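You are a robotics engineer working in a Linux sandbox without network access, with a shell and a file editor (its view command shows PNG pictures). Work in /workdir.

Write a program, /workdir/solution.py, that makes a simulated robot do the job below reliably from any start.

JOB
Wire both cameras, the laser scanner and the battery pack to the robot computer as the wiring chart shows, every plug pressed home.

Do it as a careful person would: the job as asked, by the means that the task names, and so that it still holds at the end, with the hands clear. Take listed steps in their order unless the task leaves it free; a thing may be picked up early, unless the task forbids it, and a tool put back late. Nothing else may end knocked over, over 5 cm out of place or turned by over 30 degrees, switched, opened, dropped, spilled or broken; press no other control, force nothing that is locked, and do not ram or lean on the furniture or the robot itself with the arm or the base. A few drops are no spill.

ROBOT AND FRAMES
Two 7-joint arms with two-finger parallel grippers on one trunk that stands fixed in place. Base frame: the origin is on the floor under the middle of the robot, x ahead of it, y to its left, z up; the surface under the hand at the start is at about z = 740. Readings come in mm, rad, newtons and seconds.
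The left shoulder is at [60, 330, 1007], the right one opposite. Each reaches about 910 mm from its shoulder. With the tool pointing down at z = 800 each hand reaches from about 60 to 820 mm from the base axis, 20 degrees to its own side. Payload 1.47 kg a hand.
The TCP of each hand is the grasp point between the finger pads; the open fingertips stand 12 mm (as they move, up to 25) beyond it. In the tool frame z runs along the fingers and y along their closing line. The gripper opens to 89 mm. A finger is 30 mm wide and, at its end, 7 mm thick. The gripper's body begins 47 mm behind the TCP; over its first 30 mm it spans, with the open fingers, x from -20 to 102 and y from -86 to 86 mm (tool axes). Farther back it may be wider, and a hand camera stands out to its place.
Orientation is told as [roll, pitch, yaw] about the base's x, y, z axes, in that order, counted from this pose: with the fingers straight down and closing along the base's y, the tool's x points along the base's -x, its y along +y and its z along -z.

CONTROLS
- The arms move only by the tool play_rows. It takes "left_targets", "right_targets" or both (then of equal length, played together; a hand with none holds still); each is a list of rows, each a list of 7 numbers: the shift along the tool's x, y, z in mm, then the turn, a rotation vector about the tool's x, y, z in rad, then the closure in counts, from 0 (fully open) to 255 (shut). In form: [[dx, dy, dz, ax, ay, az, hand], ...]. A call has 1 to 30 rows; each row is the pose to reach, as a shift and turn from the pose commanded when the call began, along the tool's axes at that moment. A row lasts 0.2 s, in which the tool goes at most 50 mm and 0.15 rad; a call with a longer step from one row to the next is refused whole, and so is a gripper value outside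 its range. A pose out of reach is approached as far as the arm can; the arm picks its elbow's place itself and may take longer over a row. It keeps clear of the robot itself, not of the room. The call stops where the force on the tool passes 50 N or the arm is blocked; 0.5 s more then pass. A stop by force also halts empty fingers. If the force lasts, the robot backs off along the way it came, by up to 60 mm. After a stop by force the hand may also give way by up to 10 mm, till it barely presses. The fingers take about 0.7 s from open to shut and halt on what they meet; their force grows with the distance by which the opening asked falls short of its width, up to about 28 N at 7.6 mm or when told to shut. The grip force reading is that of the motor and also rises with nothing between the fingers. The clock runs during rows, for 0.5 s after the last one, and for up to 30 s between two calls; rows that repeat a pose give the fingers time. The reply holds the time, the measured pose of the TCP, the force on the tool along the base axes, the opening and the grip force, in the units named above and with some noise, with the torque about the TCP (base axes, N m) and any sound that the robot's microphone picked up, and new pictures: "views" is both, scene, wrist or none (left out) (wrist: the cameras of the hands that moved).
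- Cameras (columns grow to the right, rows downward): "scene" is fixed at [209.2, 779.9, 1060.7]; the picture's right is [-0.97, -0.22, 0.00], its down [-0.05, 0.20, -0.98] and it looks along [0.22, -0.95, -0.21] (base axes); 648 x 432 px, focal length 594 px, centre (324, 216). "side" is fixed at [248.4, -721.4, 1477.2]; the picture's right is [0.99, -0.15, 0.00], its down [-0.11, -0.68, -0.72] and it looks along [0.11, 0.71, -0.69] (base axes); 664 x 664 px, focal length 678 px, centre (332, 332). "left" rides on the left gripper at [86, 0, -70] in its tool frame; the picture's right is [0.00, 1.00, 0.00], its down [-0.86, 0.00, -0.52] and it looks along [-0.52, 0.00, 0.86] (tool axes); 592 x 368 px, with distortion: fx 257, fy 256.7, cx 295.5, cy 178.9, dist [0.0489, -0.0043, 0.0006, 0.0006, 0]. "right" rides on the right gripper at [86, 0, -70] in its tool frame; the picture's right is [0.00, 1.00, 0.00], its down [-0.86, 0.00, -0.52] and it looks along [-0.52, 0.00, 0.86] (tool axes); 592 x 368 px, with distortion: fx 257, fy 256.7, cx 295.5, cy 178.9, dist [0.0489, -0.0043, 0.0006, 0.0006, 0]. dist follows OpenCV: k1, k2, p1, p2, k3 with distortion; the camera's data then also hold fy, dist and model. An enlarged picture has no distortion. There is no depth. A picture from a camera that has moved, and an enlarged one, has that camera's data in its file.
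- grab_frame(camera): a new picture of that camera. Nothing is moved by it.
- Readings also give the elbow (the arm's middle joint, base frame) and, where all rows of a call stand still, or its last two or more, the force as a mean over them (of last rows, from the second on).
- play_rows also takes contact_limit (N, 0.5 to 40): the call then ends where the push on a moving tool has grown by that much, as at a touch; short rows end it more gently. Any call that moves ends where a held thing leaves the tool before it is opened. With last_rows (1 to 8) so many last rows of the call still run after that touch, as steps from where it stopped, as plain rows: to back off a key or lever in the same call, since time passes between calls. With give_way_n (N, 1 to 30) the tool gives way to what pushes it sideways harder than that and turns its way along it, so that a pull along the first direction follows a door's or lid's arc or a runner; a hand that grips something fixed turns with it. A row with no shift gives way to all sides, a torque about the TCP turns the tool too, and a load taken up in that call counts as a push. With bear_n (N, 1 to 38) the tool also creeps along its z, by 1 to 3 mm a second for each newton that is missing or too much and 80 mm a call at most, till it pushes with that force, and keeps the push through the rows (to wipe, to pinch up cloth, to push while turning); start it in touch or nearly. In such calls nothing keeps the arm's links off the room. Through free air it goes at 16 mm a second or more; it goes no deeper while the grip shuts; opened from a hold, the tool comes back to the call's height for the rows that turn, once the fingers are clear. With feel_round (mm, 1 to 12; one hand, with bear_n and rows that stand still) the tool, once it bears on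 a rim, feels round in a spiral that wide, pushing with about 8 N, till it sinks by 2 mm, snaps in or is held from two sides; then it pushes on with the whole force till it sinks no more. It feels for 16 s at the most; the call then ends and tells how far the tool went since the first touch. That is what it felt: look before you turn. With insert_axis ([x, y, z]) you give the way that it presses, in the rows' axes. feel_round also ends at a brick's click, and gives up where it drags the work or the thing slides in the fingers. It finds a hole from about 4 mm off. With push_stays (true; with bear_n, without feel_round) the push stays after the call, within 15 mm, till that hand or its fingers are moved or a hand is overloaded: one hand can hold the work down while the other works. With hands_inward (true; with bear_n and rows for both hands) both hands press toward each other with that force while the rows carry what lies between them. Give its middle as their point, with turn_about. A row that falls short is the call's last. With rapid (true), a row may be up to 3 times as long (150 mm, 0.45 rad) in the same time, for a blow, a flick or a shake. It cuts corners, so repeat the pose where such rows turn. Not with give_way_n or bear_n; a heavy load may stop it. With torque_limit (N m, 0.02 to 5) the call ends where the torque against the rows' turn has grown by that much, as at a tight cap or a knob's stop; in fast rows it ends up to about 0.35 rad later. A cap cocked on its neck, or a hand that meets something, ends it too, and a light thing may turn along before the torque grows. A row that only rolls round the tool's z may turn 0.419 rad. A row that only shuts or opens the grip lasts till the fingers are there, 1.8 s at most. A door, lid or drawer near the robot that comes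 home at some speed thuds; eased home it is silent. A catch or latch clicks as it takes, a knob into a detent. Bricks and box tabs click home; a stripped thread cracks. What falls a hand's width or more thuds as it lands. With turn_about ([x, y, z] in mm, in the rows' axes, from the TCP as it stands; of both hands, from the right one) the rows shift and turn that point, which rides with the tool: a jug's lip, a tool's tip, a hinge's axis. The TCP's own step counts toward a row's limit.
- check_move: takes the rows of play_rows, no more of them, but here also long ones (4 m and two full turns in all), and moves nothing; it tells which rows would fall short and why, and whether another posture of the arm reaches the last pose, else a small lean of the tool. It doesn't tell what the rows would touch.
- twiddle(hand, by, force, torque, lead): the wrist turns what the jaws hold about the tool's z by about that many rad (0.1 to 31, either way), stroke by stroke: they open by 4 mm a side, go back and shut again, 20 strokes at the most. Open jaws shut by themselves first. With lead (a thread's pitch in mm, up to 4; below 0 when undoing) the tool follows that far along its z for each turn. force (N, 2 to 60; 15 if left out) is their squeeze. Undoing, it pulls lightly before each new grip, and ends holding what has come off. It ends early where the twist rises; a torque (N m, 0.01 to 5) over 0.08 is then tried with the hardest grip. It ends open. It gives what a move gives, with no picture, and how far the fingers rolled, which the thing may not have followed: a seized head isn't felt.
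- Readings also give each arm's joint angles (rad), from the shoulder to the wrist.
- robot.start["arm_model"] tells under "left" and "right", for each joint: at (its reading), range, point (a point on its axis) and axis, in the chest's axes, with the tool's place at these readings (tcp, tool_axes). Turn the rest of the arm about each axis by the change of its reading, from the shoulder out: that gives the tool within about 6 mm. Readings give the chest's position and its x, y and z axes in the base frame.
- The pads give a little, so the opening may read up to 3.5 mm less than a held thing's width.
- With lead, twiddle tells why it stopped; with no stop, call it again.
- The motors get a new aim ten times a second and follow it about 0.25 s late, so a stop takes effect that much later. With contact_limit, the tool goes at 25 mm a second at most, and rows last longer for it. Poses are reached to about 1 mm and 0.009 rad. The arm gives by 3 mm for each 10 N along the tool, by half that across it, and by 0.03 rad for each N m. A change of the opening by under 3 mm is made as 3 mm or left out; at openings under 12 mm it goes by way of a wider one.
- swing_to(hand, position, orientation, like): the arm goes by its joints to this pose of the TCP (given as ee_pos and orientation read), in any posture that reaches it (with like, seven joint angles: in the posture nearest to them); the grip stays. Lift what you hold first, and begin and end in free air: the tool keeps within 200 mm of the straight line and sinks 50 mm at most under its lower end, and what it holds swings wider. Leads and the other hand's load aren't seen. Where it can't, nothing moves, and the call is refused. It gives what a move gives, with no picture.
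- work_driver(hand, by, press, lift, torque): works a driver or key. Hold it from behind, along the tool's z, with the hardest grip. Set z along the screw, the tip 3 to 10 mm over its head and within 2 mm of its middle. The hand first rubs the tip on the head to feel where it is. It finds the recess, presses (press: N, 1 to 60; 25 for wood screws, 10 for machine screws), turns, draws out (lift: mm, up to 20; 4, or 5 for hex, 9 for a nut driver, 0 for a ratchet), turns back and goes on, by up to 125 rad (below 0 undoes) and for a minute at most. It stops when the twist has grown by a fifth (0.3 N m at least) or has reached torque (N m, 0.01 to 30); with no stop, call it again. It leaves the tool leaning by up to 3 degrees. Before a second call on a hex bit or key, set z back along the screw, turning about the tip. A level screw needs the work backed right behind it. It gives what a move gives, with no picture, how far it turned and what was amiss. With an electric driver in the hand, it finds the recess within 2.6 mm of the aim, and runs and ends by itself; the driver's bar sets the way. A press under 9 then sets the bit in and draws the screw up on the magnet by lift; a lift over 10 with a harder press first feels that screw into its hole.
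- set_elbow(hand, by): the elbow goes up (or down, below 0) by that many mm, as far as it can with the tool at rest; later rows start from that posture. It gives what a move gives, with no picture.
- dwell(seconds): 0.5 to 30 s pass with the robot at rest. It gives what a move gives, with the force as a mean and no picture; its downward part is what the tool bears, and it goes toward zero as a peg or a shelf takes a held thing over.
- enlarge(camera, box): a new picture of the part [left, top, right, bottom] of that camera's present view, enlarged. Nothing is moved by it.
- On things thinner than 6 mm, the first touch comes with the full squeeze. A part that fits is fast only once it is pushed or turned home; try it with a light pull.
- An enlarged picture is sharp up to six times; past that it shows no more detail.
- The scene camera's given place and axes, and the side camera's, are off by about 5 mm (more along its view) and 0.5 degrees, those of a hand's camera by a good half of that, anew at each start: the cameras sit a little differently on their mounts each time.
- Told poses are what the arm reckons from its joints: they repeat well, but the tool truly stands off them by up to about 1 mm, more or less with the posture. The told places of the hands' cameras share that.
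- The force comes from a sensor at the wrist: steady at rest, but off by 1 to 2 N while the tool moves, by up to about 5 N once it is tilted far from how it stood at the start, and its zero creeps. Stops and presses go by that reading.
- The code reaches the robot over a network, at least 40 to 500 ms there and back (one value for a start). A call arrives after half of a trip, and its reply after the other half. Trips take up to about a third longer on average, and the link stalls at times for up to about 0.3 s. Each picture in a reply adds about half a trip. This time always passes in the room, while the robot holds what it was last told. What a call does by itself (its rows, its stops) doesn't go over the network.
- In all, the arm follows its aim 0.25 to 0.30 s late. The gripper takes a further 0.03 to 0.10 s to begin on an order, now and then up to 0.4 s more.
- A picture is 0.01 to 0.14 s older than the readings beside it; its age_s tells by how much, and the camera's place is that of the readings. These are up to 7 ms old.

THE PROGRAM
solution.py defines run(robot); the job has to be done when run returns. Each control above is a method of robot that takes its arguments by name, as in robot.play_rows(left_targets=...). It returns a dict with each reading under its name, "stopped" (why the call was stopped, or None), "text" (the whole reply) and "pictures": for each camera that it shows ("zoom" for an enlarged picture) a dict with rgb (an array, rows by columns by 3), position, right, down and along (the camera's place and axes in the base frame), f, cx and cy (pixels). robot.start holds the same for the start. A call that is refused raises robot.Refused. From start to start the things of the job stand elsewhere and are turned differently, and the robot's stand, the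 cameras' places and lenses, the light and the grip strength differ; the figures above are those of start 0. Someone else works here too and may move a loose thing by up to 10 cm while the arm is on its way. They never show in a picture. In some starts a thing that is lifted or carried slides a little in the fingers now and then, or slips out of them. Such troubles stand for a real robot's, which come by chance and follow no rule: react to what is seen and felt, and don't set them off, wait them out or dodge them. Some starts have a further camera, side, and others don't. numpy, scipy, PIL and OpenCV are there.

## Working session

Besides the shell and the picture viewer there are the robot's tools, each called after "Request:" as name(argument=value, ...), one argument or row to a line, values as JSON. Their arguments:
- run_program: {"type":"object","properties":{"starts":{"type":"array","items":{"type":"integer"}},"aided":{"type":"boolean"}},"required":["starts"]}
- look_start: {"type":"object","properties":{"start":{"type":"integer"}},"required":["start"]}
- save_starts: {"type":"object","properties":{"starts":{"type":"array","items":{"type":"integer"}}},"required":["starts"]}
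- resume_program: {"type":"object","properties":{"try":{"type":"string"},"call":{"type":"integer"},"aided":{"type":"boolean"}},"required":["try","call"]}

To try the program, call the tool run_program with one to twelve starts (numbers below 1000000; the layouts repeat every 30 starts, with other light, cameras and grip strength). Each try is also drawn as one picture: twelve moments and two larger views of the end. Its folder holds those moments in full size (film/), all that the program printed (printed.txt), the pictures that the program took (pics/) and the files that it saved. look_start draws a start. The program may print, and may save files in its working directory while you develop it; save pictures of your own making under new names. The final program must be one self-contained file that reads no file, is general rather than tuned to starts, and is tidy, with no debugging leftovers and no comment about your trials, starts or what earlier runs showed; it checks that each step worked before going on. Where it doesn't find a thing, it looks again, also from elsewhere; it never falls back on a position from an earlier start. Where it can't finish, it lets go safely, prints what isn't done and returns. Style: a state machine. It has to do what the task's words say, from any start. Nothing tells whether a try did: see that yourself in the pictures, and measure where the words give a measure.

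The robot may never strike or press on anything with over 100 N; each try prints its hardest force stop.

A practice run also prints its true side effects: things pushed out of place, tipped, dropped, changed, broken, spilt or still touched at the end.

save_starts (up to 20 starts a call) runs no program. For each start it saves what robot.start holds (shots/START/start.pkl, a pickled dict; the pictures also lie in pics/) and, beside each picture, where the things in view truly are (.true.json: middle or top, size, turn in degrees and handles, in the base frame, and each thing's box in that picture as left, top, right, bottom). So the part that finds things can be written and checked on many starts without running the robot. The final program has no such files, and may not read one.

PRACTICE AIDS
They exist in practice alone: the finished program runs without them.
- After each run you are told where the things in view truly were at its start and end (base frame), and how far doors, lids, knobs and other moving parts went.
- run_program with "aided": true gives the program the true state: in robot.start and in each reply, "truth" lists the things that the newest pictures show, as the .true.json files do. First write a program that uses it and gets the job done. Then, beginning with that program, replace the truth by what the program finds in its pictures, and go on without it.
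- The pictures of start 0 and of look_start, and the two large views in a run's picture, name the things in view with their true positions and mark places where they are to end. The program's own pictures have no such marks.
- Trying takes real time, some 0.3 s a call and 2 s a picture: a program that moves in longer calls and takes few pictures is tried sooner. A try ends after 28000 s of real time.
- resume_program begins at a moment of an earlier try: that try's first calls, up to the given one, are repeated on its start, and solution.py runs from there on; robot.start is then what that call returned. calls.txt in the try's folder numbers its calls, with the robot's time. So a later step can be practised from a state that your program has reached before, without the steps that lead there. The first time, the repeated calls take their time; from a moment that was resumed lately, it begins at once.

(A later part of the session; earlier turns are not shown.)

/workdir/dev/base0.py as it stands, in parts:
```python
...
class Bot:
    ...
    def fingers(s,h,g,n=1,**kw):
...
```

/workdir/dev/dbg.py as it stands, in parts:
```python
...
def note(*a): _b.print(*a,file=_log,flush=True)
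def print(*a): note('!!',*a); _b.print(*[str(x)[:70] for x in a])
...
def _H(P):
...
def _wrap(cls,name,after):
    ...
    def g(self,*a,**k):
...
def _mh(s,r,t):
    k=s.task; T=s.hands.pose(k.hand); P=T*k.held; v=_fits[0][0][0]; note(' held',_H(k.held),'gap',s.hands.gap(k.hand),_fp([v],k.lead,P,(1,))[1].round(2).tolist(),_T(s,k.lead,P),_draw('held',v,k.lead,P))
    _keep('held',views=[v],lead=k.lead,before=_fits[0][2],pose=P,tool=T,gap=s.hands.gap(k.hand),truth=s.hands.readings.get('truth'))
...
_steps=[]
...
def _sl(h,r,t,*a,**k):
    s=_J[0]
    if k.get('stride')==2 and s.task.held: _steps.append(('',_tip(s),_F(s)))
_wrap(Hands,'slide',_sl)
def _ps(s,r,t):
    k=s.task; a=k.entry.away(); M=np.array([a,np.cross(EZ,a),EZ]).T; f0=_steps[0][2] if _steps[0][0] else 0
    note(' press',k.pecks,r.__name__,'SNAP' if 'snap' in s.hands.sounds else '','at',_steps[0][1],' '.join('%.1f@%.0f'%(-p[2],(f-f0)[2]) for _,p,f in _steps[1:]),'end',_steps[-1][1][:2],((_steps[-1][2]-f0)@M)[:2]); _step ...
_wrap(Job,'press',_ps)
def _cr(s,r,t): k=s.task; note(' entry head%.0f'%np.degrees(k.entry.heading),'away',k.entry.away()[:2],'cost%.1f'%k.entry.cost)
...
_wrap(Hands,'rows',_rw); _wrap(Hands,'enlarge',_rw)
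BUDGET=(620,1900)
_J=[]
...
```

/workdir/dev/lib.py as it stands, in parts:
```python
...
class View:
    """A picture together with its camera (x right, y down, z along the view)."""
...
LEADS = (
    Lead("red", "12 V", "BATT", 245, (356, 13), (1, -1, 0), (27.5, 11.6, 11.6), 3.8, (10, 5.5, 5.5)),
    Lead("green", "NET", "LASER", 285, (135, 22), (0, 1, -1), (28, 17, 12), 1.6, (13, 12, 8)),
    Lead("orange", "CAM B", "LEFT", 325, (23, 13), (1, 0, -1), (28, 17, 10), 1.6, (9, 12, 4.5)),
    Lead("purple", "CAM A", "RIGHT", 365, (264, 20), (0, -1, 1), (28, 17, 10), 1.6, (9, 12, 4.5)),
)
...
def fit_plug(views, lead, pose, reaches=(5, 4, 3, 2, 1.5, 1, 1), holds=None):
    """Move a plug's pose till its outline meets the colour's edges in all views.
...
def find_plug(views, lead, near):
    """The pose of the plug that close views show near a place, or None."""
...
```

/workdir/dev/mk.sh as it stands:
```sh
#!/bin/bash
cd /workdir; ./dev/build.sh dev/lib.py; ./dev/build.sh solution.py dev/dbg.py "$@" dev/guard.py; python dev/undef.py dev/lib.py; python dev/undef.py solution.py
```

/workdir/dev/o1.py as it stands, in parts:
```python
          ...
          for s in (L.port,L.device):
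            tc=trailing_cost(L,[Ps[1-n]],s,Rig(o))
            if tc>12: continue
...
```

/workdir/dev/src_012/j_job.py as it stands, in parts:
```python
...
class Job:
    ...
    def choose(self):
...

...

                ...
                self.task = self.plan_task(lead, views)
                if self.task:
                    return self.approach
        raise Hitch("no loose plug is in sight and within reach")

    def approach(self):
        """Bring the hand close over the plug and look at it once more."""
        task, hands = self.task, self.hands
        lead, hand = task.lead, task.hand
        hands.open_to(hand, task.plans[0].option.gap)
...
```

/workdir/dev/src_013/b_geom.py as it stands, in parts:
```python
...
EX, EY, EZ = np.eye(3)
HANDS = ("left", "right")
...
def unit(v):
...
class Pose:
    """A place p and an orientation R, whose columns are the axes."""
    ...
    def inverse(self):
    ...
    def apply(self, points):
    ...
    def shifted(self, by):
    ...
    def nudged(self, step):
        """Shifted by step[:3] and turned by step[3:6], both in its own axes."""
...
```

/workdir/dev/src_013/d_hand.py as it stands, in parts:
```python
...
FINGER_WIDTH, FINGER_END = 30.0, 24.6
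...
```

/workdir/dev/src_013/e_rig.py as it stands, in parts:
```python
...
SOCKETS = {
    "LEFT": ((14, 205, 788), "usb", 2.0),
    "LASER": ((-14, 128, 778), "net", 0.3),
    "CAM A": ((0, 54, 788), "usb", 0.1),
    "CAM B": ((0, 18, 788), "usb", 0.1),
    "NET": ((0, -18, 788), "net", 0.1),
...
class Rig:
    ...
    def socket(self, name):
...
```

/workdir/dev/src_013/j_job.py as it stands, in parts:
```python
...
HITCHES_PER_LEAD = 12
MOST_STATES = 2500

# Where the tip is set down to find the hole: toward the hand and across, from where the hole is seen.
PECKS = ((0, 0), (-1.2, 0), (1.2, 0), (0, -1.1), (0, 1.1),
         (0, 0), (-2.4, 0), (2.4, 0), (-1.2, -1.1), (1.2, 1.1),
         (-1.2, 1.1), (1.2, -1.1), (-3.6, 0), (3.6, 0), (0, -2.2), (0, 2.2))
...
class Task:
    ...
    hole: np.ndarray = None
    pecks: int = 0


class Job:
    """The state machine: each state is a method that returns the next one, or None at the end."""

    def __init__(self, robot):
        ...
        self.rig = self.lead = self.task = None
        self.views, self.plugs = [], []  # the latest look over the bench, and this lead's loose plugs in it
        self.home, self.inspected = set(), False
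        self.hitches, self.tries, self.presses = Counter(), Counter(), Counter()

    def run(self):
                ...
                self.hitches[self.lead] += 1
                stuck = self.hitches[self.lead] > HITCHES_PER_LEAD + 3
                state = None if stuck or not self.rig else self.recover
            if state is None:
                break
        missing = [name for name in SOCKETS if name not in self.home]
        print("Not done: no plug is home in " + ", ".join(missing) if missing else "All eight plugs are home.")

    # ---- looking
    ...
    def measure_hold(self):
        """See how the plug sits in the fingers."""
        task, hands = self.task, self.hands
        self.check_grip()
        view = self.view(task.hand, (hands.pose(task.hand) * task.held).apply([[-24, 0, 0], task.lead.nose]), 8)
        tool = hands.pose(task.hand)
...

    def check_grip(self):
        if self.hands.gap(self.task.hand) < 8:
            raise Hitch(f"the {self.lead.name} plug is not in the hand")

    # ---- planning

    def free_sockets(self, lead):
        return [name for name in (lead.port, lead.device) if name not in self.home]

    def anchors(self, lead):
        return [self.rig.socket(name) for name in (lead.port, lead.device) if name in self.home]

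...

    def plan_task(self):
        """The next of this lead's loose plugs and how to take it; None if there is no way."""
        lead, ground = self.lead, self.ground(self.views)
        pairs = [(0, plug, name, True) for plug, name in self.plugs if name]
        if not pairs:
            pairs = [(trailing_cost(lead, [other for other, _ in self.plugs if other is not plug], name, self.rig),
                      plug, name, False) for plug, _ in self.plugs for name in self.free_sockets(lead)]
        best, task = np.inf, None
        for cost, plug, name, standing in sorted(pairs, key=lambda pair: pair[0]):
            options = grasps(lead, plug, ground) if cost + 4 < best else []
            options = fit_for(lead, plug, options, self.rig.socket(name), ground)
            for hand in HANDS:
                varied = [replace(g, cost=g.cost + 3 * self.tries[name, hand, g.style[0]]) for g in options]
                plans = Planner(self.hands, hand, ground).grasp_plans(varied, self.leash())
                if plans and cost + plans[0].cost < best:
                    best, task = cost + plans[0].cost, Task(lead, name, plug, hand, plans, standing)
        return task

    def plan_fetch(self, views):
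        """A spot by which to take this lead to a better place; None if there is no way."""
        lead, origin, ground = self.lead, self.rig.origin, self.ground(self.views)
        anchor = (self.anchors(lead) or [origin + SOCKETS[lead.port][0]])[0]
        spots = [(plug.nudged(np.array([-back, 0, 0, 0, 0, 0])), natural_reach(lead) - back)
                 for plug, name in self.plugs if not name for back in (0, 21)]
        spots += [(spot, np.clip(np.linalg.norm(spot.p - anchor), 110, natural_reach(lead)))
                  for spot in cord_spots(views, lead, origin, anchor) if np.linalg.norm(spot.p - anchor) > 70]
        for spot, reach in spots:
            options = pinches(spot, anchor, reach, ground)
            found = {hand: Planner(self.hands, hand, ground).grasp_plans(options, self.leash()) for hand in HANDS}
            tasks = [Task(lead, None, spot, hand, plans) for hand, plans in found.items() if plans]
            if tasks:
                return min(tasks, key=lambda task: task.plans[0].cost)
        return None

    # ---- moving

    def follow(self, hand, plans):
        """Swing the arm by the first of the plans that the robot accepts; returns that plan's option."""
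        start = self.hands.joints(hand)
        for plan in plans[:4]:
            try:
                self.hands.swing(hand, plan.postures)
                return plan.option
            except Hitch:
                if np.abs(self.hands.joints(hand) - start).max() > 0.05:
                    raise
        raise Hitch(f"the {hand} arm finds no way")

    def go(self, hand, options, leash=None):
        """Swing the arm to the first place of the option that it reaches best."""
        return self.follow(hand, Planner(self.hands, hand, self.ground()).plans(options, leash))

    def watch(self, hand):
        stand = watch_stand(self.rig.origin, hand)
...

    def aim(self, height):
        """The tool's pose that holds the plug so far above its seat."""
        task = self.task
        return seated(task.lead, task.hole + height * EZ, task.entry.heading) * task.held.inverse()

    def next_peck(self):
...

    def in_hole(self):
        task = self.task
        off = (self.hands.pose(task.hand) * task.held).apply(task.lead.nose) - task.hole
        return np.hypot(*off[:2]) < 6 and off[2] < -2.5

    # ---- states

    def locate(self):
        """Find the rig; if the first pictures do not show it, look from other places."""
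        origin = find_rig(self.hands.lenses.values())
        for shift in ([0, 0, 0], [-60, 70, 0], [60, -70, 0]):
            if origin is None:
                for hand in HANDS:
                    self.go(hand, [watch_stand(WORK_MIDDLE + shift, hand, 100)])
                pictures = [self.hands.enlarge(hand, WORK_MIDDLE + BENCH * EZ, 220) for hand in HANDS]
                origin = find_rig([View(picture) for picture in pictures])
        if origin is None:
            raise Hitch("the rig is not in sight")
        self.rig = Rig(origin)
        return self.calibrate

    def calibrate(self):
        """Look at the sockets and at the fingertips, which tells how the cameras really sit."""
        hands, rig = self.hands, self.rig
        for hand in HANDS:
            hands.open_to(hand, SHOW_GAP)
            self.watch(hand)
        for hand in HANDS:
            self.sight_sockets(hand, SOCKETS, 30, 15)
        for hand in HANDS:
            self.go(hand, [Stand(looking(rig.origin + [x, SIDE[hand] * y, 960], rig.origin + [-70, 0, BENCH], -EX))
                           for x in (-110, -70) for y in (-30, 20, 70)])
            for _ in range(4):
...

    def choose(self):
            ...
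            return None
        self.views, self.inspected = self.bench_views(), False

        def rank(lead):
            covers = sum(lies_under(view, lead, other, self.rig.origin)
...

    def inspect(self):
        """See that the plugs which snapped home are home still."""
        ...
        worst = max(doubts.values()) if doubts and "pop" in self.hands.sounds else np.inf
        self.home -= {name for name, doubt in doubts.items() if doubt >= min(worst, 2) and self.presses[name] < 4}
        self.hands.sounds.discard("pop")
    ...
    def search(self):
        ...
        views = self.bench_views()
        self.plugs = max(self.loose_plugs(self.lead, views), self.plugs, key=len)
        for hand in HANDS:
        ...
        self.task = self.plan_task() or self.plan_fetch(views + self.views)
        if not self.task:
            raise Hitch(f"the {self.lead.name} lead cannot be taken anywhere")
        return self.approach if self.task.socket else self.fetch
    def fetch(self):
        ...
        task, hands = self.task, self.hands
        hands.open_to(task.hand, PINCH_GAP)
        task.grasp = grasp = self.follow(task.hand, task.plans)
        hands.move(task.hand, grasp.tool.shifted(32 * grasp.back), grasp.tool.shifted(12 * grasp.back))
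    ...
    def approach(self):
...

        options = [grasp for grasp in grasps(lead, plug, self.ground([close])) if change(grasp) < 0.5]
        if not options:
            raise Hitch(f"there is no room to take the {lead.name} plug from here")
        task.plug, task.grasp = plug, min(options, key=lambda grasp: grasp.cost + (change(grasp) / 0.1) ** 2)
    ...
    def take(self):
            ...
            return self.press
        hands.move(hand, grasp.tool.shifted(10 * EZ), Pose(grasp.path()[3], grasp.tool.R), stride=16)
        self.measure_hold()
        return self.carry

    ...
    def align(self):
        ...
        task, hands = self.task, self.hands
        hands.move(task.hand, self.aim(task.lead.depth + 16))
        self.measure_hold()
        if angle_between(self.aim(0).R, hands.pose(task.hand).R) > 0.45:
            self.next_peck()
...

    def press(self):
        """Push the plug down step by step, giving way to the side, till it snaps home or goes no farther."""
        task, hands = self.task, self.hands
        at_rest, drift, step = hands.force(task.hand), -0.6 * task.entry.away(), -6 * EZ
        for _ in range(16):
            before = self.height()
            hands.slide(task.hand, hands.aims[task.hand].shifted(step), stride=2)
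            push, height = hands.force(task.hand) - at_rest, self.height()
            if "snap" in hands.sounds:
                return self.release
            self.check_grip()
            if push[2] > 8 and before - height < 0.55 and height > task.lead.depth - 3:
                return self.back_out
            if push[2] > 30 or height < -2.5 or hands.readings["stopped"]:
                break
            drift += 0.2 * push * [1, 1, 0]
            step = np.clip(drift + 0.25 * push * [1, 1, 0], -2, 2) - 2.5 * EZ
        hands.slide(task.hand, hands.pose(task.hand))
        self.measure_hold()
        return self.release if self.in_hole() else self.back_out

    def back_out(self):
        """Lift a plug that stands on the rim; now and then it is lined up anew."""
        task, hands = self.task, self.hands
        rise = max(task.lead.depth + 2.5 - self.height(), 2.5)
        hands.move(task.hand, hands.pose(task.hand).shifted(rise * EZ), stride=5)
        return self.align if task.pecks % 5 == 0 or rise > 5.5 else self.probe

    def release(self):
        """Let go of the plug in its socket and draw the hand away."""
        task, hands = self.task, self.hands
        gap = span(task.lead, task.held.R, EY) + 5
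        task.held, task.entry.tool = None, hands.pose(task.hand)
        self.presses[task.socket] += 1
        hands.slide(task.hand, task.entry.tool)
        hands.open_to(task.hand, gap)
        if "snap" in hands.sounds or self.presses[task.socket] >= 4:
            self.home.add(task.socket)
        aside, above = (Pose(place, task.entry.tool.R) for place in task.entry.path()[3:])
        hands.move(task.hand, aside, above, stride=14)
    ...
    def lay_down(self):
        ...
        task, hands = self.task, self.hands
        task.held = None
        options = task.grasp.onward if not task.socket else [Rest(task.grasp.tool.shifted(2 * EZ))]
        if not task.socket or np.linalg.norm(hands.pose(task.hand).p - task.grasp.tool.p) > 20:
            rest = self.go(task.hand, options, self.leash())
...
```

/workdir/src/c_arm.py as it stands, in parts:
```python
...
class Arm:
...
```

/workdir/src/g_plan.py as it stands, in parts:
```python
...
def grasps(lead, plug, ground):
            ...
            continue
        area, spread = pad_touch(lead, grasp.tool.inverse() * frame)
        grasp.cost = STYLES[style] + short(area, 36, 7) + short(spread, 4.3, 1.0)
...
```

```bash
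cd /workdir && cat > dev/ed.py <<'EOF'
def sub(path, old, new):
    s=open(path).read()
    assert s.count(old)==1, (s.count(old), path, old[:70])
    open(path,'w').write(s.replace(old,new))
def between(path, a, b, new):
    s=open(path).read()
    assert s.count(a)==1, (s.count(a), a)
    i=s.index(a); j=s.index(b,i+1)
    open(path,'w').write(s[:i]+new+s[j:])
J,G,F,H,C,E,D='src/j_job.py','src/g_plan.py','src/f_plug.py','src/h_hands.py','src/c_arm.py','src/e_rig.py','dev/dbg.py'
EOF
python - <<'EOF'
import sys; sys.path.insert(0,'dev')
from ed import *
sub(J,"PECKS = ((0, 0), (-1.2, 0), (1.2, 0), (0, -1.1), (0, 1.1),\n         (0, 0), (-2.4, 0), (2.4, 0),","PECKS = ((0, 0), (1.2, 0), (-1.2, 0), (0, 1.1), (0, -1.1),\n         (0, 0), (2.4, 0), (-2.4, 0),")
sub(J,"MOST_STATES = 2500\n","MOST_STATES = 2500\nAT_LATCH = 5.7  # a plug no higher than this above its seat is well in the hole\n")
sub(J,"""        self.views, self.plugs = [], []  # the latest look over the bench, and this lead's loose plugs in it
        self.home, self.inspected = set(), False
""","""        self.views, self.plugs = [], {}  # the latest look over the bench, and the leads' loose plugs in it
        self.home, self.inspected, self.pinched = set(), False, []
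""")
sub(J,"""                stuck = self.hitches[self.lead] > HITCHES_PER_LEAD + 3
                state = None if stuck or not self.rig else self.recover
            if state is None:
                break
""","""                stuck = self.hitches[self.lead] > HITCHES_PER_LEAD + 3
                state = None if stuck or not self.rig else self.recover
            if state is None:
                break
        if self.task:
            self.let_go()
""")
between(J,"    def check_grip(self):","    # ---- planning",'''    def check_grip(self):
        if self.hands.gap(self.task.hand) < 8:
            raise Hitch(f"the {self.lead.name} plug is not in the hand")

    def check_hold(self):
        self.measure_hold()
        if pad_touch(self.lead, self.task.held)[0] < 14:
            raise Hitch(f"the fingers have too little of the {self.lead.name} plug")

''')
between(J,"    def plan_task(self):","    # ---- moving",'''    def plan_task(self):
        """The next of this lead's loose plugs and how to take it; None if there is no way."""
        lead, plugs, ground = self.lead, self.plugs[self.lead], self.ground(self.views)
        pairs = [(0, plug, name, True) for plug, name in plugs if name]
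        if not pairs:
            pairs = [(trailing_cost(lead, plug, [other for other, _ in plugs if other is not plug], name, self.rig),
                      plug, name, False) for plug, _ in plugs for name in self.free_sockets(lead)]
        best, task = np.inf, None
        for cost, plug, name, standing in sorted(pairs, key=lambda pair: pair[0]):
            options = grasps(lead, plug, ground) if cost + 4 < best else []
            options = fit_for(lead, plug, options, self.rig.socket(name), ground)
            for hand in HANDS:
                planner = Planner(self.hands, hand, ground)
                varied = [replace(g, cost=g.cost + 3 * self.tries[name, hand, g.style[0]]) for g in options]
                plans = planner.plans(varied) if standing else planner.grasp_plans(varied, self.leash())
                if plans and cost + plans[0].cost < best:
                    best, task = cost + plans[0].cost, Task(lead, name, plug, hand, plans, standing)
        return task

    def plan_fetch(self, views):
        """A spot, not tried before, by which to take this lead to a better place; None if there is no way."""
        lead, origin, ground = self.lead, self.rig.origin, self.ground(self.views)
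        if any(name for _, name in self.plugs[lead]):
            return None
        anchor = (self.anchors(lead) or [origin + SOCKETS[lead.port][0]])[0]
        spots = [(plug.nudged(np.array([-back, 0, 0, 0, 0, 0])), natural_reach(lead) - back)
                 for plug, _ in self.plugs[lead] for back in (0, 21)]
        spots += [(spot, np.clip(np.linalg.norm(spot.p - anchor), 110, natural_reach(lead)))
                  for spot in cord_spots(views, lead, origin, anchor) if np.linalg.norm(spot.p - anchor) > 70]
        for spot, reach in spots:
            if all(np.linalg.norm(spot.p - tried) > 9 for tried in self.pinched):
                options = pinches(spot, anchor, reach, ground)
                found = {hand: Planner(self.hands, hand, ground).grasp_plans(options, self.leash()) for hand in HANDS}
                tasks = [Task(lead, None, spot, hand, plans) for hand, plans in found.items() if plans]
                if tasks:
                    return min(tasks, key=Task.cost)
        return None

    def too_awkward(self):
        """Whether the lead had better be laid out anew before a plug of it is taken."""
        return not self.task or self.task.cost() > 26 + 4 * self.hitches[self.lead]

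''')
sub(J,"    pecks: int = 0\n","    pecks: int = 0\n\n    def cost(self):\n        return self.plans[0].cost\n")
between(J,"    def follow(self, hand, plans):","    def watch(self, hand):",'''    def follow(self, hand, plans):
        """Swing the arm by the first of the plans that the robot accepts; returns that plan's option."""
        if not plans:
            raise Hitch(f"the {hand} arm finds no way")
        plan = next((plan for plan in plans[:4] if self.hands.swing(hand, plan.postures[0])), None)
        for joints in plan.postures[1:] if plan else plans[0].postures:
            if not self.hands.swing(hand, joints):
                self.hands.trace(hand, joints)
        return (plan or plans[0]).option

    def go(self, hand, options, leash=None):
        """Swing the arm to the first place of the option that it reaches best."""
        return self.follow(hand, Planner(self.hands, hand, self.ground()).plans(options, leash, 2 * WORST_TOLL))

''')
between(J,"    def in_hole(self):","    # ---- states",'''    def in_hole(self):
        task = self.task
        off = (self.hands.pose(task.hand) * task.held).apply(task.lead.nose) - task.hole
        return np.hypot(*off[:2]) < 6 and self.height() < AT_LATCH

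    def pushes(self):
        """Push down step by step till there is a snap; yields the force against the push after each step.

        The hand gives way to the side, and aims a little toward its shoulder, away from which the arm yields.
        """
        hands, hand = self.hands, self.task.hand
        at_rest, start = hands.force(hand), hands.aims[hand]
        inward = 0.75 * unit((hands.arms[hand].points[0] - start.p) * [1, 1, 0])
        hands.slide(hand, start.shifted(-2.5 * EZ), start.shifted(inward - 6 * EZ), stride=2)
        for _ in range(20):
            if "snap" in hands.sounds or hands.readings["stopped"]:
                return
            push = hands.force(hand) - at_rest
            yield push[2]
            step = np.clip(inward + 0.4 * push * [1, 1, 0], -2, 2) - 2.5 * EZ
            hands.slide(hand, hands.aims[hand].shifted(step), stride=2)

    def lift_from_socket(self):
        task, hands = self.task, self.hands
        pose = hands.pose(task.hand)
        if task.entry and np.linalg.norm(pose.p - task.entry.tool.p) < 40:
            hands.move(task.hand, *(Pose(place, pose.R) for place in task.entry.path()[1::-1]), stride=10)

    def let_go(self):
        self.hands.open_to(self.task.hand, max(self.hands.gap(self.task.hand) + 4, PINCH_GAP))

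''')
between(J,"        def rank(lead):","    def inspect(self):",'''        covers = {lead: sum(lies_under(view, lead, other, self.rig.origin)
                            for other in loose if other is not lead for view in self.views) for lead in loose}
        begun = {lead: self.presses[lead.port] + self.presses[lead.device] > 0 for lead in loose}
        loose.sort(key=lambda lead: (self.hitches[lead] // 4, not begun[lead], covers[lead]))
        tasks = []
        for self.lead in loose:
            self.plugs[self.lead] = self.loose_plugs(self.lead, self.views)
            task = self.plan_task()
            tasks += [task] if task else []
            if begun[self.lead] or task and task.cost() < 12:
                break
        self.task = min(tasks, key=lambda task: task.cost() + 4 * covers[task.lead], default=None)
        self.lead = self.task.lead if self.task else loose[0]
        return self.search if self.too_awkward() else self.approach

''')
sub(J,"self.inspected = self.bench_views(), False\n\n","self.inspected = self.bench_views(), False\n")
sub(J,"doubt >= min(worst, 2) and self.presses[name] < 4}","doubt >= min(worst, 3.2) and self.presses[name] < 5}")
between(J,"        self.plugs = max(self.loose_plugs","        if not self.task:\n            raise Hitch(f\"the {self.lead.name} lead cannot",'''        self.plugs[self.lead] = max(self.loose_plugs(self.lead, views), self.plugs[self.lead], key=len)
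        for hand in HANDS:
            self.watch(hand)
        self.task = self.plan_task()
        if self.too_awkward():
            self.task = self.plan_fetch(views + self.views) or self.task
''')
sub(J,"        hands.open_to(task.hand, PINCH_GAP)\n","        self.pinched.append(task.plug.p)\n        hands.open_to(task.hand, PINCH_GAP)\n")
sub(J,"""        options = [grasp for grasp in grasps(lead, plug, self.ground([close])) if change(grasp) < 0.5]
""","""        options = [grasp for grasp in grasps(lead, plug, self.ground([close]))
                   if change(grasp) < 0.5 and grasp.cost < planned.cost + 7]
""")
sub(J,"""stride=16)
        self.measure_hold()
""","""stride=16)
        self.check_hold()
""")
sub(J,"""        task = self.task
        task.entry = self.go(""","""        task = self.task
        self.lift_from_socket()
        task.entry = self.go(""")
sub(J,"""task.lead.depth + 16))
        self.measure_hold()
""","""task.lead.depth + 16))
        self.check_hold()
""")
between(J,"    def press(self):","    def back_out(self):",'''    def press(self):
        """Push the plug down till it snaps home, stands on the rim or slips in the fingers."""
        task, hands = self.task, self.hands
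        heights = []
        for force in self.pushes():
            self.check_grip()
            heights.append(self.height())
            if heights[-1] > AT_LATCH and force > 10 + 2 * (heights[0] - heights[-1]):
                return self.back_out
            if force > 22 or heights[-1] < 2:
                break
        if "snap" in hands.sounds:
            self.home.add(task.socket)
            return self.release
        hands.slide(task.hand, hands.pose(task.hand))
        self.measure_hold()
        return self.push_home if self.in_hole() else self.back_out

    def push_home(self):
        """Push a stiff plug home with the fingertips on the back of its body, either side of the cord."""
        task, hands = self.task, self.hands
        tool = hands.pose(task.hand)
        plug = tool * task.held
        corner = min(tool.apply([[x * FINGER_WIDTH / 2, 0, FINGER_END] for x in (-1, 1)]), key=lambda p: p[2])
        hands.open_to(task.hand, hands.gap(task.hand) + 5)
        hands.move(task.hand, tool.shifted(plug.p + (task.lead.half[0] + 3) * EZ - corner), stride=7)
        hands.open_to(task.hand, CORD_GAP)
        task.held = hands.pose(task.hand).inverse() * plug.shifted(3 * EZ)
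        firm = any(force > 34 or self.height() < -3 for force in self.pushes())
        if "snap" in hands.sounds or firm and abs(self.height()) < 2.5:
            self.home.add(task.socket)
        return self.release

''')
sub(J,"AT_LATCH = 5.7 ","CORD_GAP = 8.8\nAT_LATCH = 5.7 ")
sub(J,"""        if "snap" in hands.sounds or self.presses[task.socket] >= 4:
            self.home.add(task.socket)
""","")
sub(J,"""        task.held = None
        options = task.grasp.onward""","""        task.held = None
        self.lift_from_socket()
        options = task.grasp.onward""")
between(J,"        task, hands = self.task, self.hands\n        if task:\n            hands.open_to","            self.watch(hand)\n        return self.choose\n\n\ndef run",'''        if self.task:
            self.let_go()
        for hand in HANDS:
            pose = self.hands.pose(hand)
            if pose.p[2] < TRAVEL_LEVEL + 60:
                back = pose.shifted(10 * EZ - (110 if pose.R[0, 2] > 0.6 else 30) * pose.R[:, 2])
                self.hands.slide(hand, back, back.shifted(max(TRAVEL_LEVEL + 30 - back.p[2], 20) * EZ))
''')
sub(D,"BUDGET=(620,1900)","BUDGET=(950,2700)")
sub(D,"""    if k.get('stride')==2 and s.task.held""","""    if k.get('stride')==2 and s.task.held and s.task.entry""")
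sub(D,"""f0=_steps[0][2] if _steps[0][0] else 0""","""f0=_steps[0][2] if _steps[0][0] else 0*_steps[0][2]""")
sub(D,"_wrap(Job,'press',_ps)","""_wrap(Job,'press',_ps); _wrap(Job,'push_home',lambda s,r,t:(note(' PUSH_HOME',s.task.socket in s.home),_ps(s,r,t)))
def _sw(h,r,t,hand,q):
    if not r: note(' REFUSED',hand,np.round(h.joints(hand),2).tolist(),np.round(q,2).tolist())
_wrap(Hands,'swing',_sw)""")
sub(D,"""note(' held',_H(k.held),""","""note(' held',_H(k.held),'area',pad_touch(k.lead,k.held)[0],""")
EOF
sed -i 's/trailing_cost(L,\[Ps/trailing_cost(L,P,[Ps/' dev/o1.py; ./dev/mk.sh; cat dev/p1.py | head -30
```

```text
unused []
unused methods []
long []
from v1 import *
exec(open('lib.py').read())
np.set_printoptions(precision=2,suppress=True,linewidth=200)
cal=pickle.load(open('out/cal.pkl','rb'))
def cview(i,k):
    p=S[i]['shots'][k]; m=cal['m'][cal['st'].index(i),HANDS.index(p['hand'])]
    return View(p,Pose(m[:3],turn(m[3:])))
def tplugs(i):
    T=[t for t in truth(i) if 'plug' in t['name']]; out=[]
    for t in T:
        L=[l for l in LEADS if l.name in t['name']][0]; o=[u for u in T if u['name']==t['name'] and u is not t][0]
        y=np.radians(t['yaw']); d=np.array([-np.sin(y),np.cos(y),0]); d*=np.sign(d@(np.array(t['centre'])-o['centre']))
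        out.append((L,Pose(np.array(t['centre'])-d*(L.depth-10)/2,np.stack([d,np.cross(EZ,d),EZ],1)),t))
    return out
def draw(v,L,P,half=34,size=260):
    c=v.project(P.p); s=v.scale(P.p); k=size/(2*half*s)
    M=np.array([[k,0,size/2-k*c[0]],[0,k,size/2-k*c[1]]]); im=cv2.warpAffine(v.rgb,M,(size,size),flags=cv2.INTER_CUBIC)
    if im.mean()<60: im=np.clip(im*2.0,0,255).astype(np.uint8)
    im=im[:,:,::-1].copy()
    pts,_=outline(v,L,P)
    for q in v.project(pts)*k+M[:,2]: cv2.circle(im,tuple(np.round(q*8).astype(int)),5,(0,255,255),-1,cv2.LINE_AA,3)
    cv2.polylines(im,[np.round((hull(v,P.apply(L.tip))[1]*k+M[:,2])*8).astype(np.int32)],True,(255,0,0),1,cv2.LINE_AA,3)
    return im
if __name__=='__main__':
  ims=[];lab=[]
  for i in S:
    for L,P,t in tplugs(i):
        ks=[k for k in S[i]['shots'] if k.split('_')[0] in('near','far','prez','pre','plug0','plug1','plug2')]
        vs=[(k,cview(i,k)) for k in ks]; vs=[(k,v) for k,v in vs if v.scale(P.p)>1.2 and v.shows(v.project(P.p),25*v.scale(P.p))]
        if len(vs)<2: continue
```

```bash
cd /workdir && python - <<'EOF'
import sys; sys.path.insert(0,'dev')
from ed import *
sub(G,"pad_touch(lead, grasp.tool.inverse() * frame)","pad_touch(lead, grasp.tool.inverse() * plug)")
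EOF
./dev/mk.sh; cd dev; nproc; (for r in '(0,1,2,3,4,5,6,7)' '(8,9,10,11,12,13,14,15)' '(16,17,18,19,20,21,22)' '(23,24,25,26,27,28,29)'; do OMP_NUM_THREADS=1 python o1.py "$r" > out/o1_${r:1:2}.txt 2>&1 & done; wait); cat out/o1_*.txt | sort -n | cut -c1-260
```

```text
unused []
unused methods []
long []
2
0 [475. -28.] |r-86 -12V2:11b/7b -BATT0:14a/8b +12V2:6b/7b |g-141 -NET2:4a/6b +NET7:6b/6a +LASER0:11b/6a |o-133 +LEFT9:14b/11b |p-216 -RIGHT2:17b/25a +CAMA8:7b/8a 29
1 [475. 120.   0.]
1 [475. 120.   0.]
1 [475. 120.   0.]
1 [475. 120.   0.]
1 [475. 122.] |r-78 -12V2:10a/6b -BATT3:9a/7b +12V6:8b/7b |g-126 -NET1:9a/5b +NET8:11b/5a +LASER1:26a/6a |o-203 -CAMB9:12b/6b +CAMB10:18a/6a +LEFT3:24a/26a |p-239 -RIGHT3:9b/8b +CAMA1:22a/7a 36
2 [475.  22.] |r-68 -12V2:9a/8b -BATT0:9a/8b +12V8:6b/6b |g-128 -NET0:5a/6b +NET6:6b/4a +LASER0:12a/4a |o-121 -CAMB3:26a/8b +LEFT11:21a/11b |p-251 -RIGHT3:12b/13a +CAMA0:14a/8a 37
3 [475. -78.] |r-97 -12V1:9a/8b -BATT0:9b/9b +12V1:6b/8b |g-95 -NET1:5a/9b +LASER0:7b/5a |o-173 -CAMB7:21b/14a +LEFT6:14a/11b |p-207 -RIGHT2:18a/26a +CAMA0:6b/9a 33
4 [625.  70.   0.]
4 [625.  70.   0.]
4 [625.  70.   0.]
4 [625.  70.   0.]
4 [625.  72.] |r-75 -12V7:7b/7b -BATT7:9b/7b |g-92 -NET0:5a/6b +NET10:6b/5a +LASER2:7b/7a |o-189 +CAMB9:7b/7a +LEFT2:11b/26b |p-237 -RIGHT2:14b/7b 24
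5 [625.  72.] |r-118 -12V4:7b/7b -BATT5:7b/7b |g-144 -NET0:5a/6b +NET4:6b/5a +LASER0:7b/7a |o-112 +LEFT11:8b/20b |p-234 -RIGHT2:11b/7b +CAMA8:7b/7b 25
6 [525.  70.   0.]
6 [525.  70.   0.]
6 [525.  70.   0.]
6 [525.  70.   0.]
6 [525.  72.] |r-212 -12V4:6b/5b -BATT4:6b/5b +12V0:7b/8b +BATT1:7b/7b |g-126 -NET0:7a/6b +NET9:6b/5a +LASER2:12a/5a |o-185 -CAMB8:7a/6b +CAMB12:8b/7b +LEFT3:20a/16b |p-216 -RIGHT1:21b/11b 23
7 [625.  22.] |r-78 -12V5:7b/7b -BATT6:7b/7b |g-97 -NET2:6a/6b +NET11:6b/5a +LASER4:6b/5a |o-170 -CAMB3:20b/7b +LEFT6:9b/14b |p-250 -RIGHT2:12b/8b +CAMA10:7b/7b 11
8 [525. 122.] |r-93 -12V1:9a/6b -BATT0:9a/7b +12V1:7b/7b |g-152 -NET5:5a/5b +NET7:8b/11a +LASER0:17a/12a |o-202 +CAMB8:14a/8a +LEFT2:20a/32b |p-243 -RIGHT2:15b/7b 29
9 [475.  22.] |r-78 -12V6:7b/7b -BATT6:9b/7b |g-121 -NET1:5a/6b +NET11:7b/5a +LASER0:15a/6a |o-181 -CAMB7:9b/7b +LEFT3:24a/13a |p-149 -RIGHT1:29b/18b 25
10 [625. -28.] |r-86 -12V4:8b/7b -BATT5:11b/6b +12V9:7b/7b |g-154 -NET0:5a/6b +NET4:6b/5a +LASER0:6b/5a |o-188 -CAMB3:9a/7b +LEFT4:7b/11b |p-237 -RIGHT2:18b/10b 27
11 [575.  72.] |r-95 -12V8:9a/7b -BATT0:9a/7b +12V6:7b/7b |g-131 -NET2:5a/6b +NET11:7b/6a +LASER0:10b/6a |o-152 -CAMB4:12a/7b +LEFT5:13a/20b |p-252 -RIGHT2:11b/7b +CAMA5:8b/6a 35
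12 [475. 122.] |r-101 -12V1:10a/6b -BATT0:8a/7b +12V1:8b/7b |g-164 -NET1:5a/5b +NET4:7a/5a +LASER1:13a/7a |o-261 -CAMB11:11a/5b +CAMB4:12a/9a +LEFT2:22a/30a |p-209 -RIGHT2:10b/8b +CAMA3:19a/7a 37
13 [525.  22.] |r-90 -12V4:7b/7b -BATT5:9a/7b +12V4:32b/32b |g-149 -NET3:6a/6b +NET8:6b/4a +LASER1:11b/5a |o-251 +LEFT6:14a/11b |p-180 -RIGHT3:12b/12a +CAMA0:9a/6b 30
14 [575. 122.] |r-70 -12V5:11a/7b -BATT0:11a/7b +12V9:7b/7b |g-147 -NET0:3b/5b +NET4:6a/6a +LASER1:10a/10a |o-198 +CAMB8:8a/8a +LEFT2:13a/- |p-208 -RIGHT2:16b/7b 19
15 [525. -78.] |r-101 -12V2:8a/7b -BATT0:8a/8b +12V1:6b/7b |g-205 -NET5:6a/11a +NET6:6b/8a +LASER2:6b/8a |o-167 +CAMB9:7b/8a +LEFT1:10b/14b |p-247 -RIGHT1:19a/25a 13
15 [525. -80.   0.]
15 [525. -80.   0.]
15 [525. -80.   0.]
15 [525. -80.   0.]
16 [575.  22.] |r-103 -12V6:8a/7b -BATT7:8a/7b |g-145 -NET5:5a/6b +NET11:6b/8a +LASER0:9b/8a |o-128 -CAMB4:22a/7b +LEFT9:13a/11b |p-233 -RIGHT3:12b/12b +CAMA2:7b/7b 32
17 [575. 122.] |r-161 -12V3:6a/6b -BATT4:7a/6b +12V2:8b/11a |g-125 -NET5:11a/6b +LASER3:14a/9a |o-179 +CAMB9:9b/8a +LEFT2:17a/38b |p-225 -RIGHT3:10b/6b +CAMA0:12a/9a 33
18 [475.  22.] |r-90 -12V4:7b/7b -BATT5:10b/7b |g-154 +LASER2:14b/5a |o-190 -CAMB6:9b/7b +LEFT3:24a/13a |p-225 -RIGHT3:12b/14a +CAMA0:14a/8a 22
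19 [575. -28.] |r-117 -12V5:7b/7b -BATT6:7b/7b |g-166 -NET0:5a/7b +NET6:6b/5a +LASER0:6b/5a |o-124 -CAMB10:19a/8b +LEFT9:10b/11b |p-214 -RIGHT1:19b/13a 29
20 [575. -28.] |r-81 -12V6:7b/7b -BATT6:9b/7b |g-132 -NET4:5a/6b +LASER0:6b/7a |o-148 -CAMB0:12a/7b +LEFT5:10b/9b |p-242 -RIGHT2:16b/13a 23
21 [475.  72.] |r-68 -12V3:20b/14b -BATT3:19b/14b |g-137 -NET1:6a/5b +NET8:8b/6a +LASER0:22a/7a |o-133 -CAMB3:18b/7b +LEFT7:23a/16a |p-181 -RIGHT1:30b/14a 26
22 [625.  22.] |r-66 -BATT0:17a/8b |g-121 -NET1:5a/6b +NET11:6b/5a +LASER0:6b/5a |o-217 -CAMB6:13a/7b +LEFT5:9b/15b |p-254 -RIGHT4:10b/8b +CAMA0:7b/7b 23
23 [625.  22.] |r-72 -12V6:7b/7b -BATT6:7b/7b |g-158 -NET2:14b/6b +LASER2:6b/5a |o-203 +CAMB9:7b/7b +LEFT2:9b/15b |p-253 -RIGHT4:10b/8b +CAMA0:7b/7b 23
24 [475. -78.] |r-76 -12V0:11b/8b -BATT0:10b/9b +12V1:6b/7b |g-133 -NET0:5a/9b +NET5:6b/7a +LASER0:7b/6a |o-186 +CAMB9:6b/7a +LEFT2:12a/11b |p-209 -RIGHT2:29b/29a +CAMA11:6b/9a 30
25 [475.  72.] |r-104 -12V3:8a/7b -BATT4:8a/7b +12V3:8b/7b |g-140 -NET1:6a/5b +NET5:8b/5a +LASER0:21a/5a |o-182 -CAMB9:9a/6b +CAMB11:13a/6a +LEFT3:23a/16a |p-262 -RIGHT1:14a/8a 32
26 [525. -28.] |r-98 -12V3:7b/7b -BATT4:8b/7b |g-101 -NET0:6a/7b +NET8:5b/5a +LASER3:8b/5a |o-182 -CAMB4:8a/7b +LEFT3:13b/11a |p-236 -RIGHT3:12a/16a +CAMA1:7b/7a 31
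27 [625. 122.] |r-81 -12V6:9b/7b -BATT7:10b/7b |g-166 -NET0:5a/5b +NET4:6b/6a +LASER1:10b/13a |o-118 -CAMB0:15a/7b +LEFT8:12a/- |p-215 -RIGHT3:10b/6b +CAMA0:10b/9a 27
28 [525.  72.] |r-94 -12V7:10b/6b -BATT7:12b/7b |g-197 -NET0:5a/5b +NET4:7b/5a +LASER1:12b/5a |o-151 -CAMB1:19b/7b +LEFT6:20a/16b |p-232 -RIGHT3:12b/11b +CAMA5:13a/6a 30
29 [575.  22.] |r-106 -12V1:8b/7b -BATT1:7a/7b +12V0:7b/6b |g-156 -NET3:5a/5b +NET5:7b/7a +LASER0:8b/7a |o-232 +LEFT6:13a/13b |p-151 -RIGHT1:26b/11a 25
```

```bash
cd /workdir/dev && cat > r2.py <<'EOF'
import pickle,glob,sys,re,time
exec(open('lib.py').read())
np.set_printoptions(precision=1,suppress=True,linewidth=200)
def mkview(t):
    v=View.__new__(View); v.rgb=cv2.imdecode(t[1],1); v.camera=Pose(t[2],t[3]); v.f=t[4]; v.centre=t[5]; v.covers=t[6]; v.dist=np.zeros(5); v.size=np.array(v.rgb.shape[1::-1]); v.colours={}; return v
def load(f):
    K=pickle.load(open(f,'rb'))
    def un(x):
        if isinstance(x,tuple) and x and isinstance(x[0],str):
            if x[0]=='pose': return Pose(*x[1:])
            if x[0]=='view': return mkview(x)
            if x[0]=='lead': return [l for l in LEADS if l.name==x[1]][0]
        if isinstance(x,list): return [un(y) for y in x]
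        return x
    return {k:un(v) for k,v in K.items()}
if __name__=='__main__':
  E=[]
  for d in sorted(glob.glob('../runs/013_start*')):
    for l in open(d+'/log.txt'):
        m=re.match(r'  plug .*true-est\[(.*?)\] d(\d+)',l)
        if not m: continue
        e=np.array(m[1].split(),float); K=load(f'{d}/k{int(m[2])+1:03d}_far.pkl'); L=K['lead']; P0=K['pose']
        c=lambda P:P.p+P.R[:,0]*(L.depth-10)/2
        t=time.time(); P=find_plug(K['views'],L,K['near'])
        if P is None: print(d,m[2],'None'); continue
        e1=c(P0)+e-c(P); E.append([np.linalg.norm(e),np.linalg.norm(e1),abs(e[2]),abs(e1[2])])
        if max(E[-1])>2 : print(d[-6:],m[2],L.name,e,e1,fit_plug(K['views'],L,P,(1,1,1))[1],'%.1f'%(time.time()-t))
  E=np.array(E); np.set_printoptions(precision=2); print(len(E),np.median(E,0),np.percentile(E,90,axis=0))
EOF
OMP_NUM_THREADS=1 python r2.py
```

```text
start4 032 orange [ 17.6  -2.3 -41.6] [ 17.6  -2.3 -41.6] [0.7 0. ] 0.2
start4 036 orange [ 17.4  -1.9 -41.6] [ 17.4  -1.9 -41.6] [0.7 0. ] 0.2
start4 054 orange [ 17.8  -2.5 -43.8] [ 17.8  -2.5 -43.8] [0.6 0. ] 0.2
start4 058 orange [ 17.9  -2.4 -43.8] [ 17.9  -2.4 -43.8] [0.6 0. ] 0.2
start4 062 orange [ 17.6  -2.4 -43.8] [ 17.6  -2.4 -43.8] [0.6 0. ] 0.2
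start4 068 orange [ 17.7  -2.5 -43.8] [ 17.7  -2.5 -43.8] [0.6 0. ] 0.2
start7 008 red [-0.8 -0.3  3. ] [0.2 0.1 1.5] [0.9 0.9] 0.0
start7 017 green [-0.9  3.  -1.8] [-0.8  0.3  0.8] [0.7 0.9] 0.3
start7 051 purple [-0.7 -0.9  1.8] [ 0.2 -0.6  1.1] [1.  0.9] 0.0
62 [1.08 1.04 0.6  0.57] [3.56 1.82 2.88 1.69]
```

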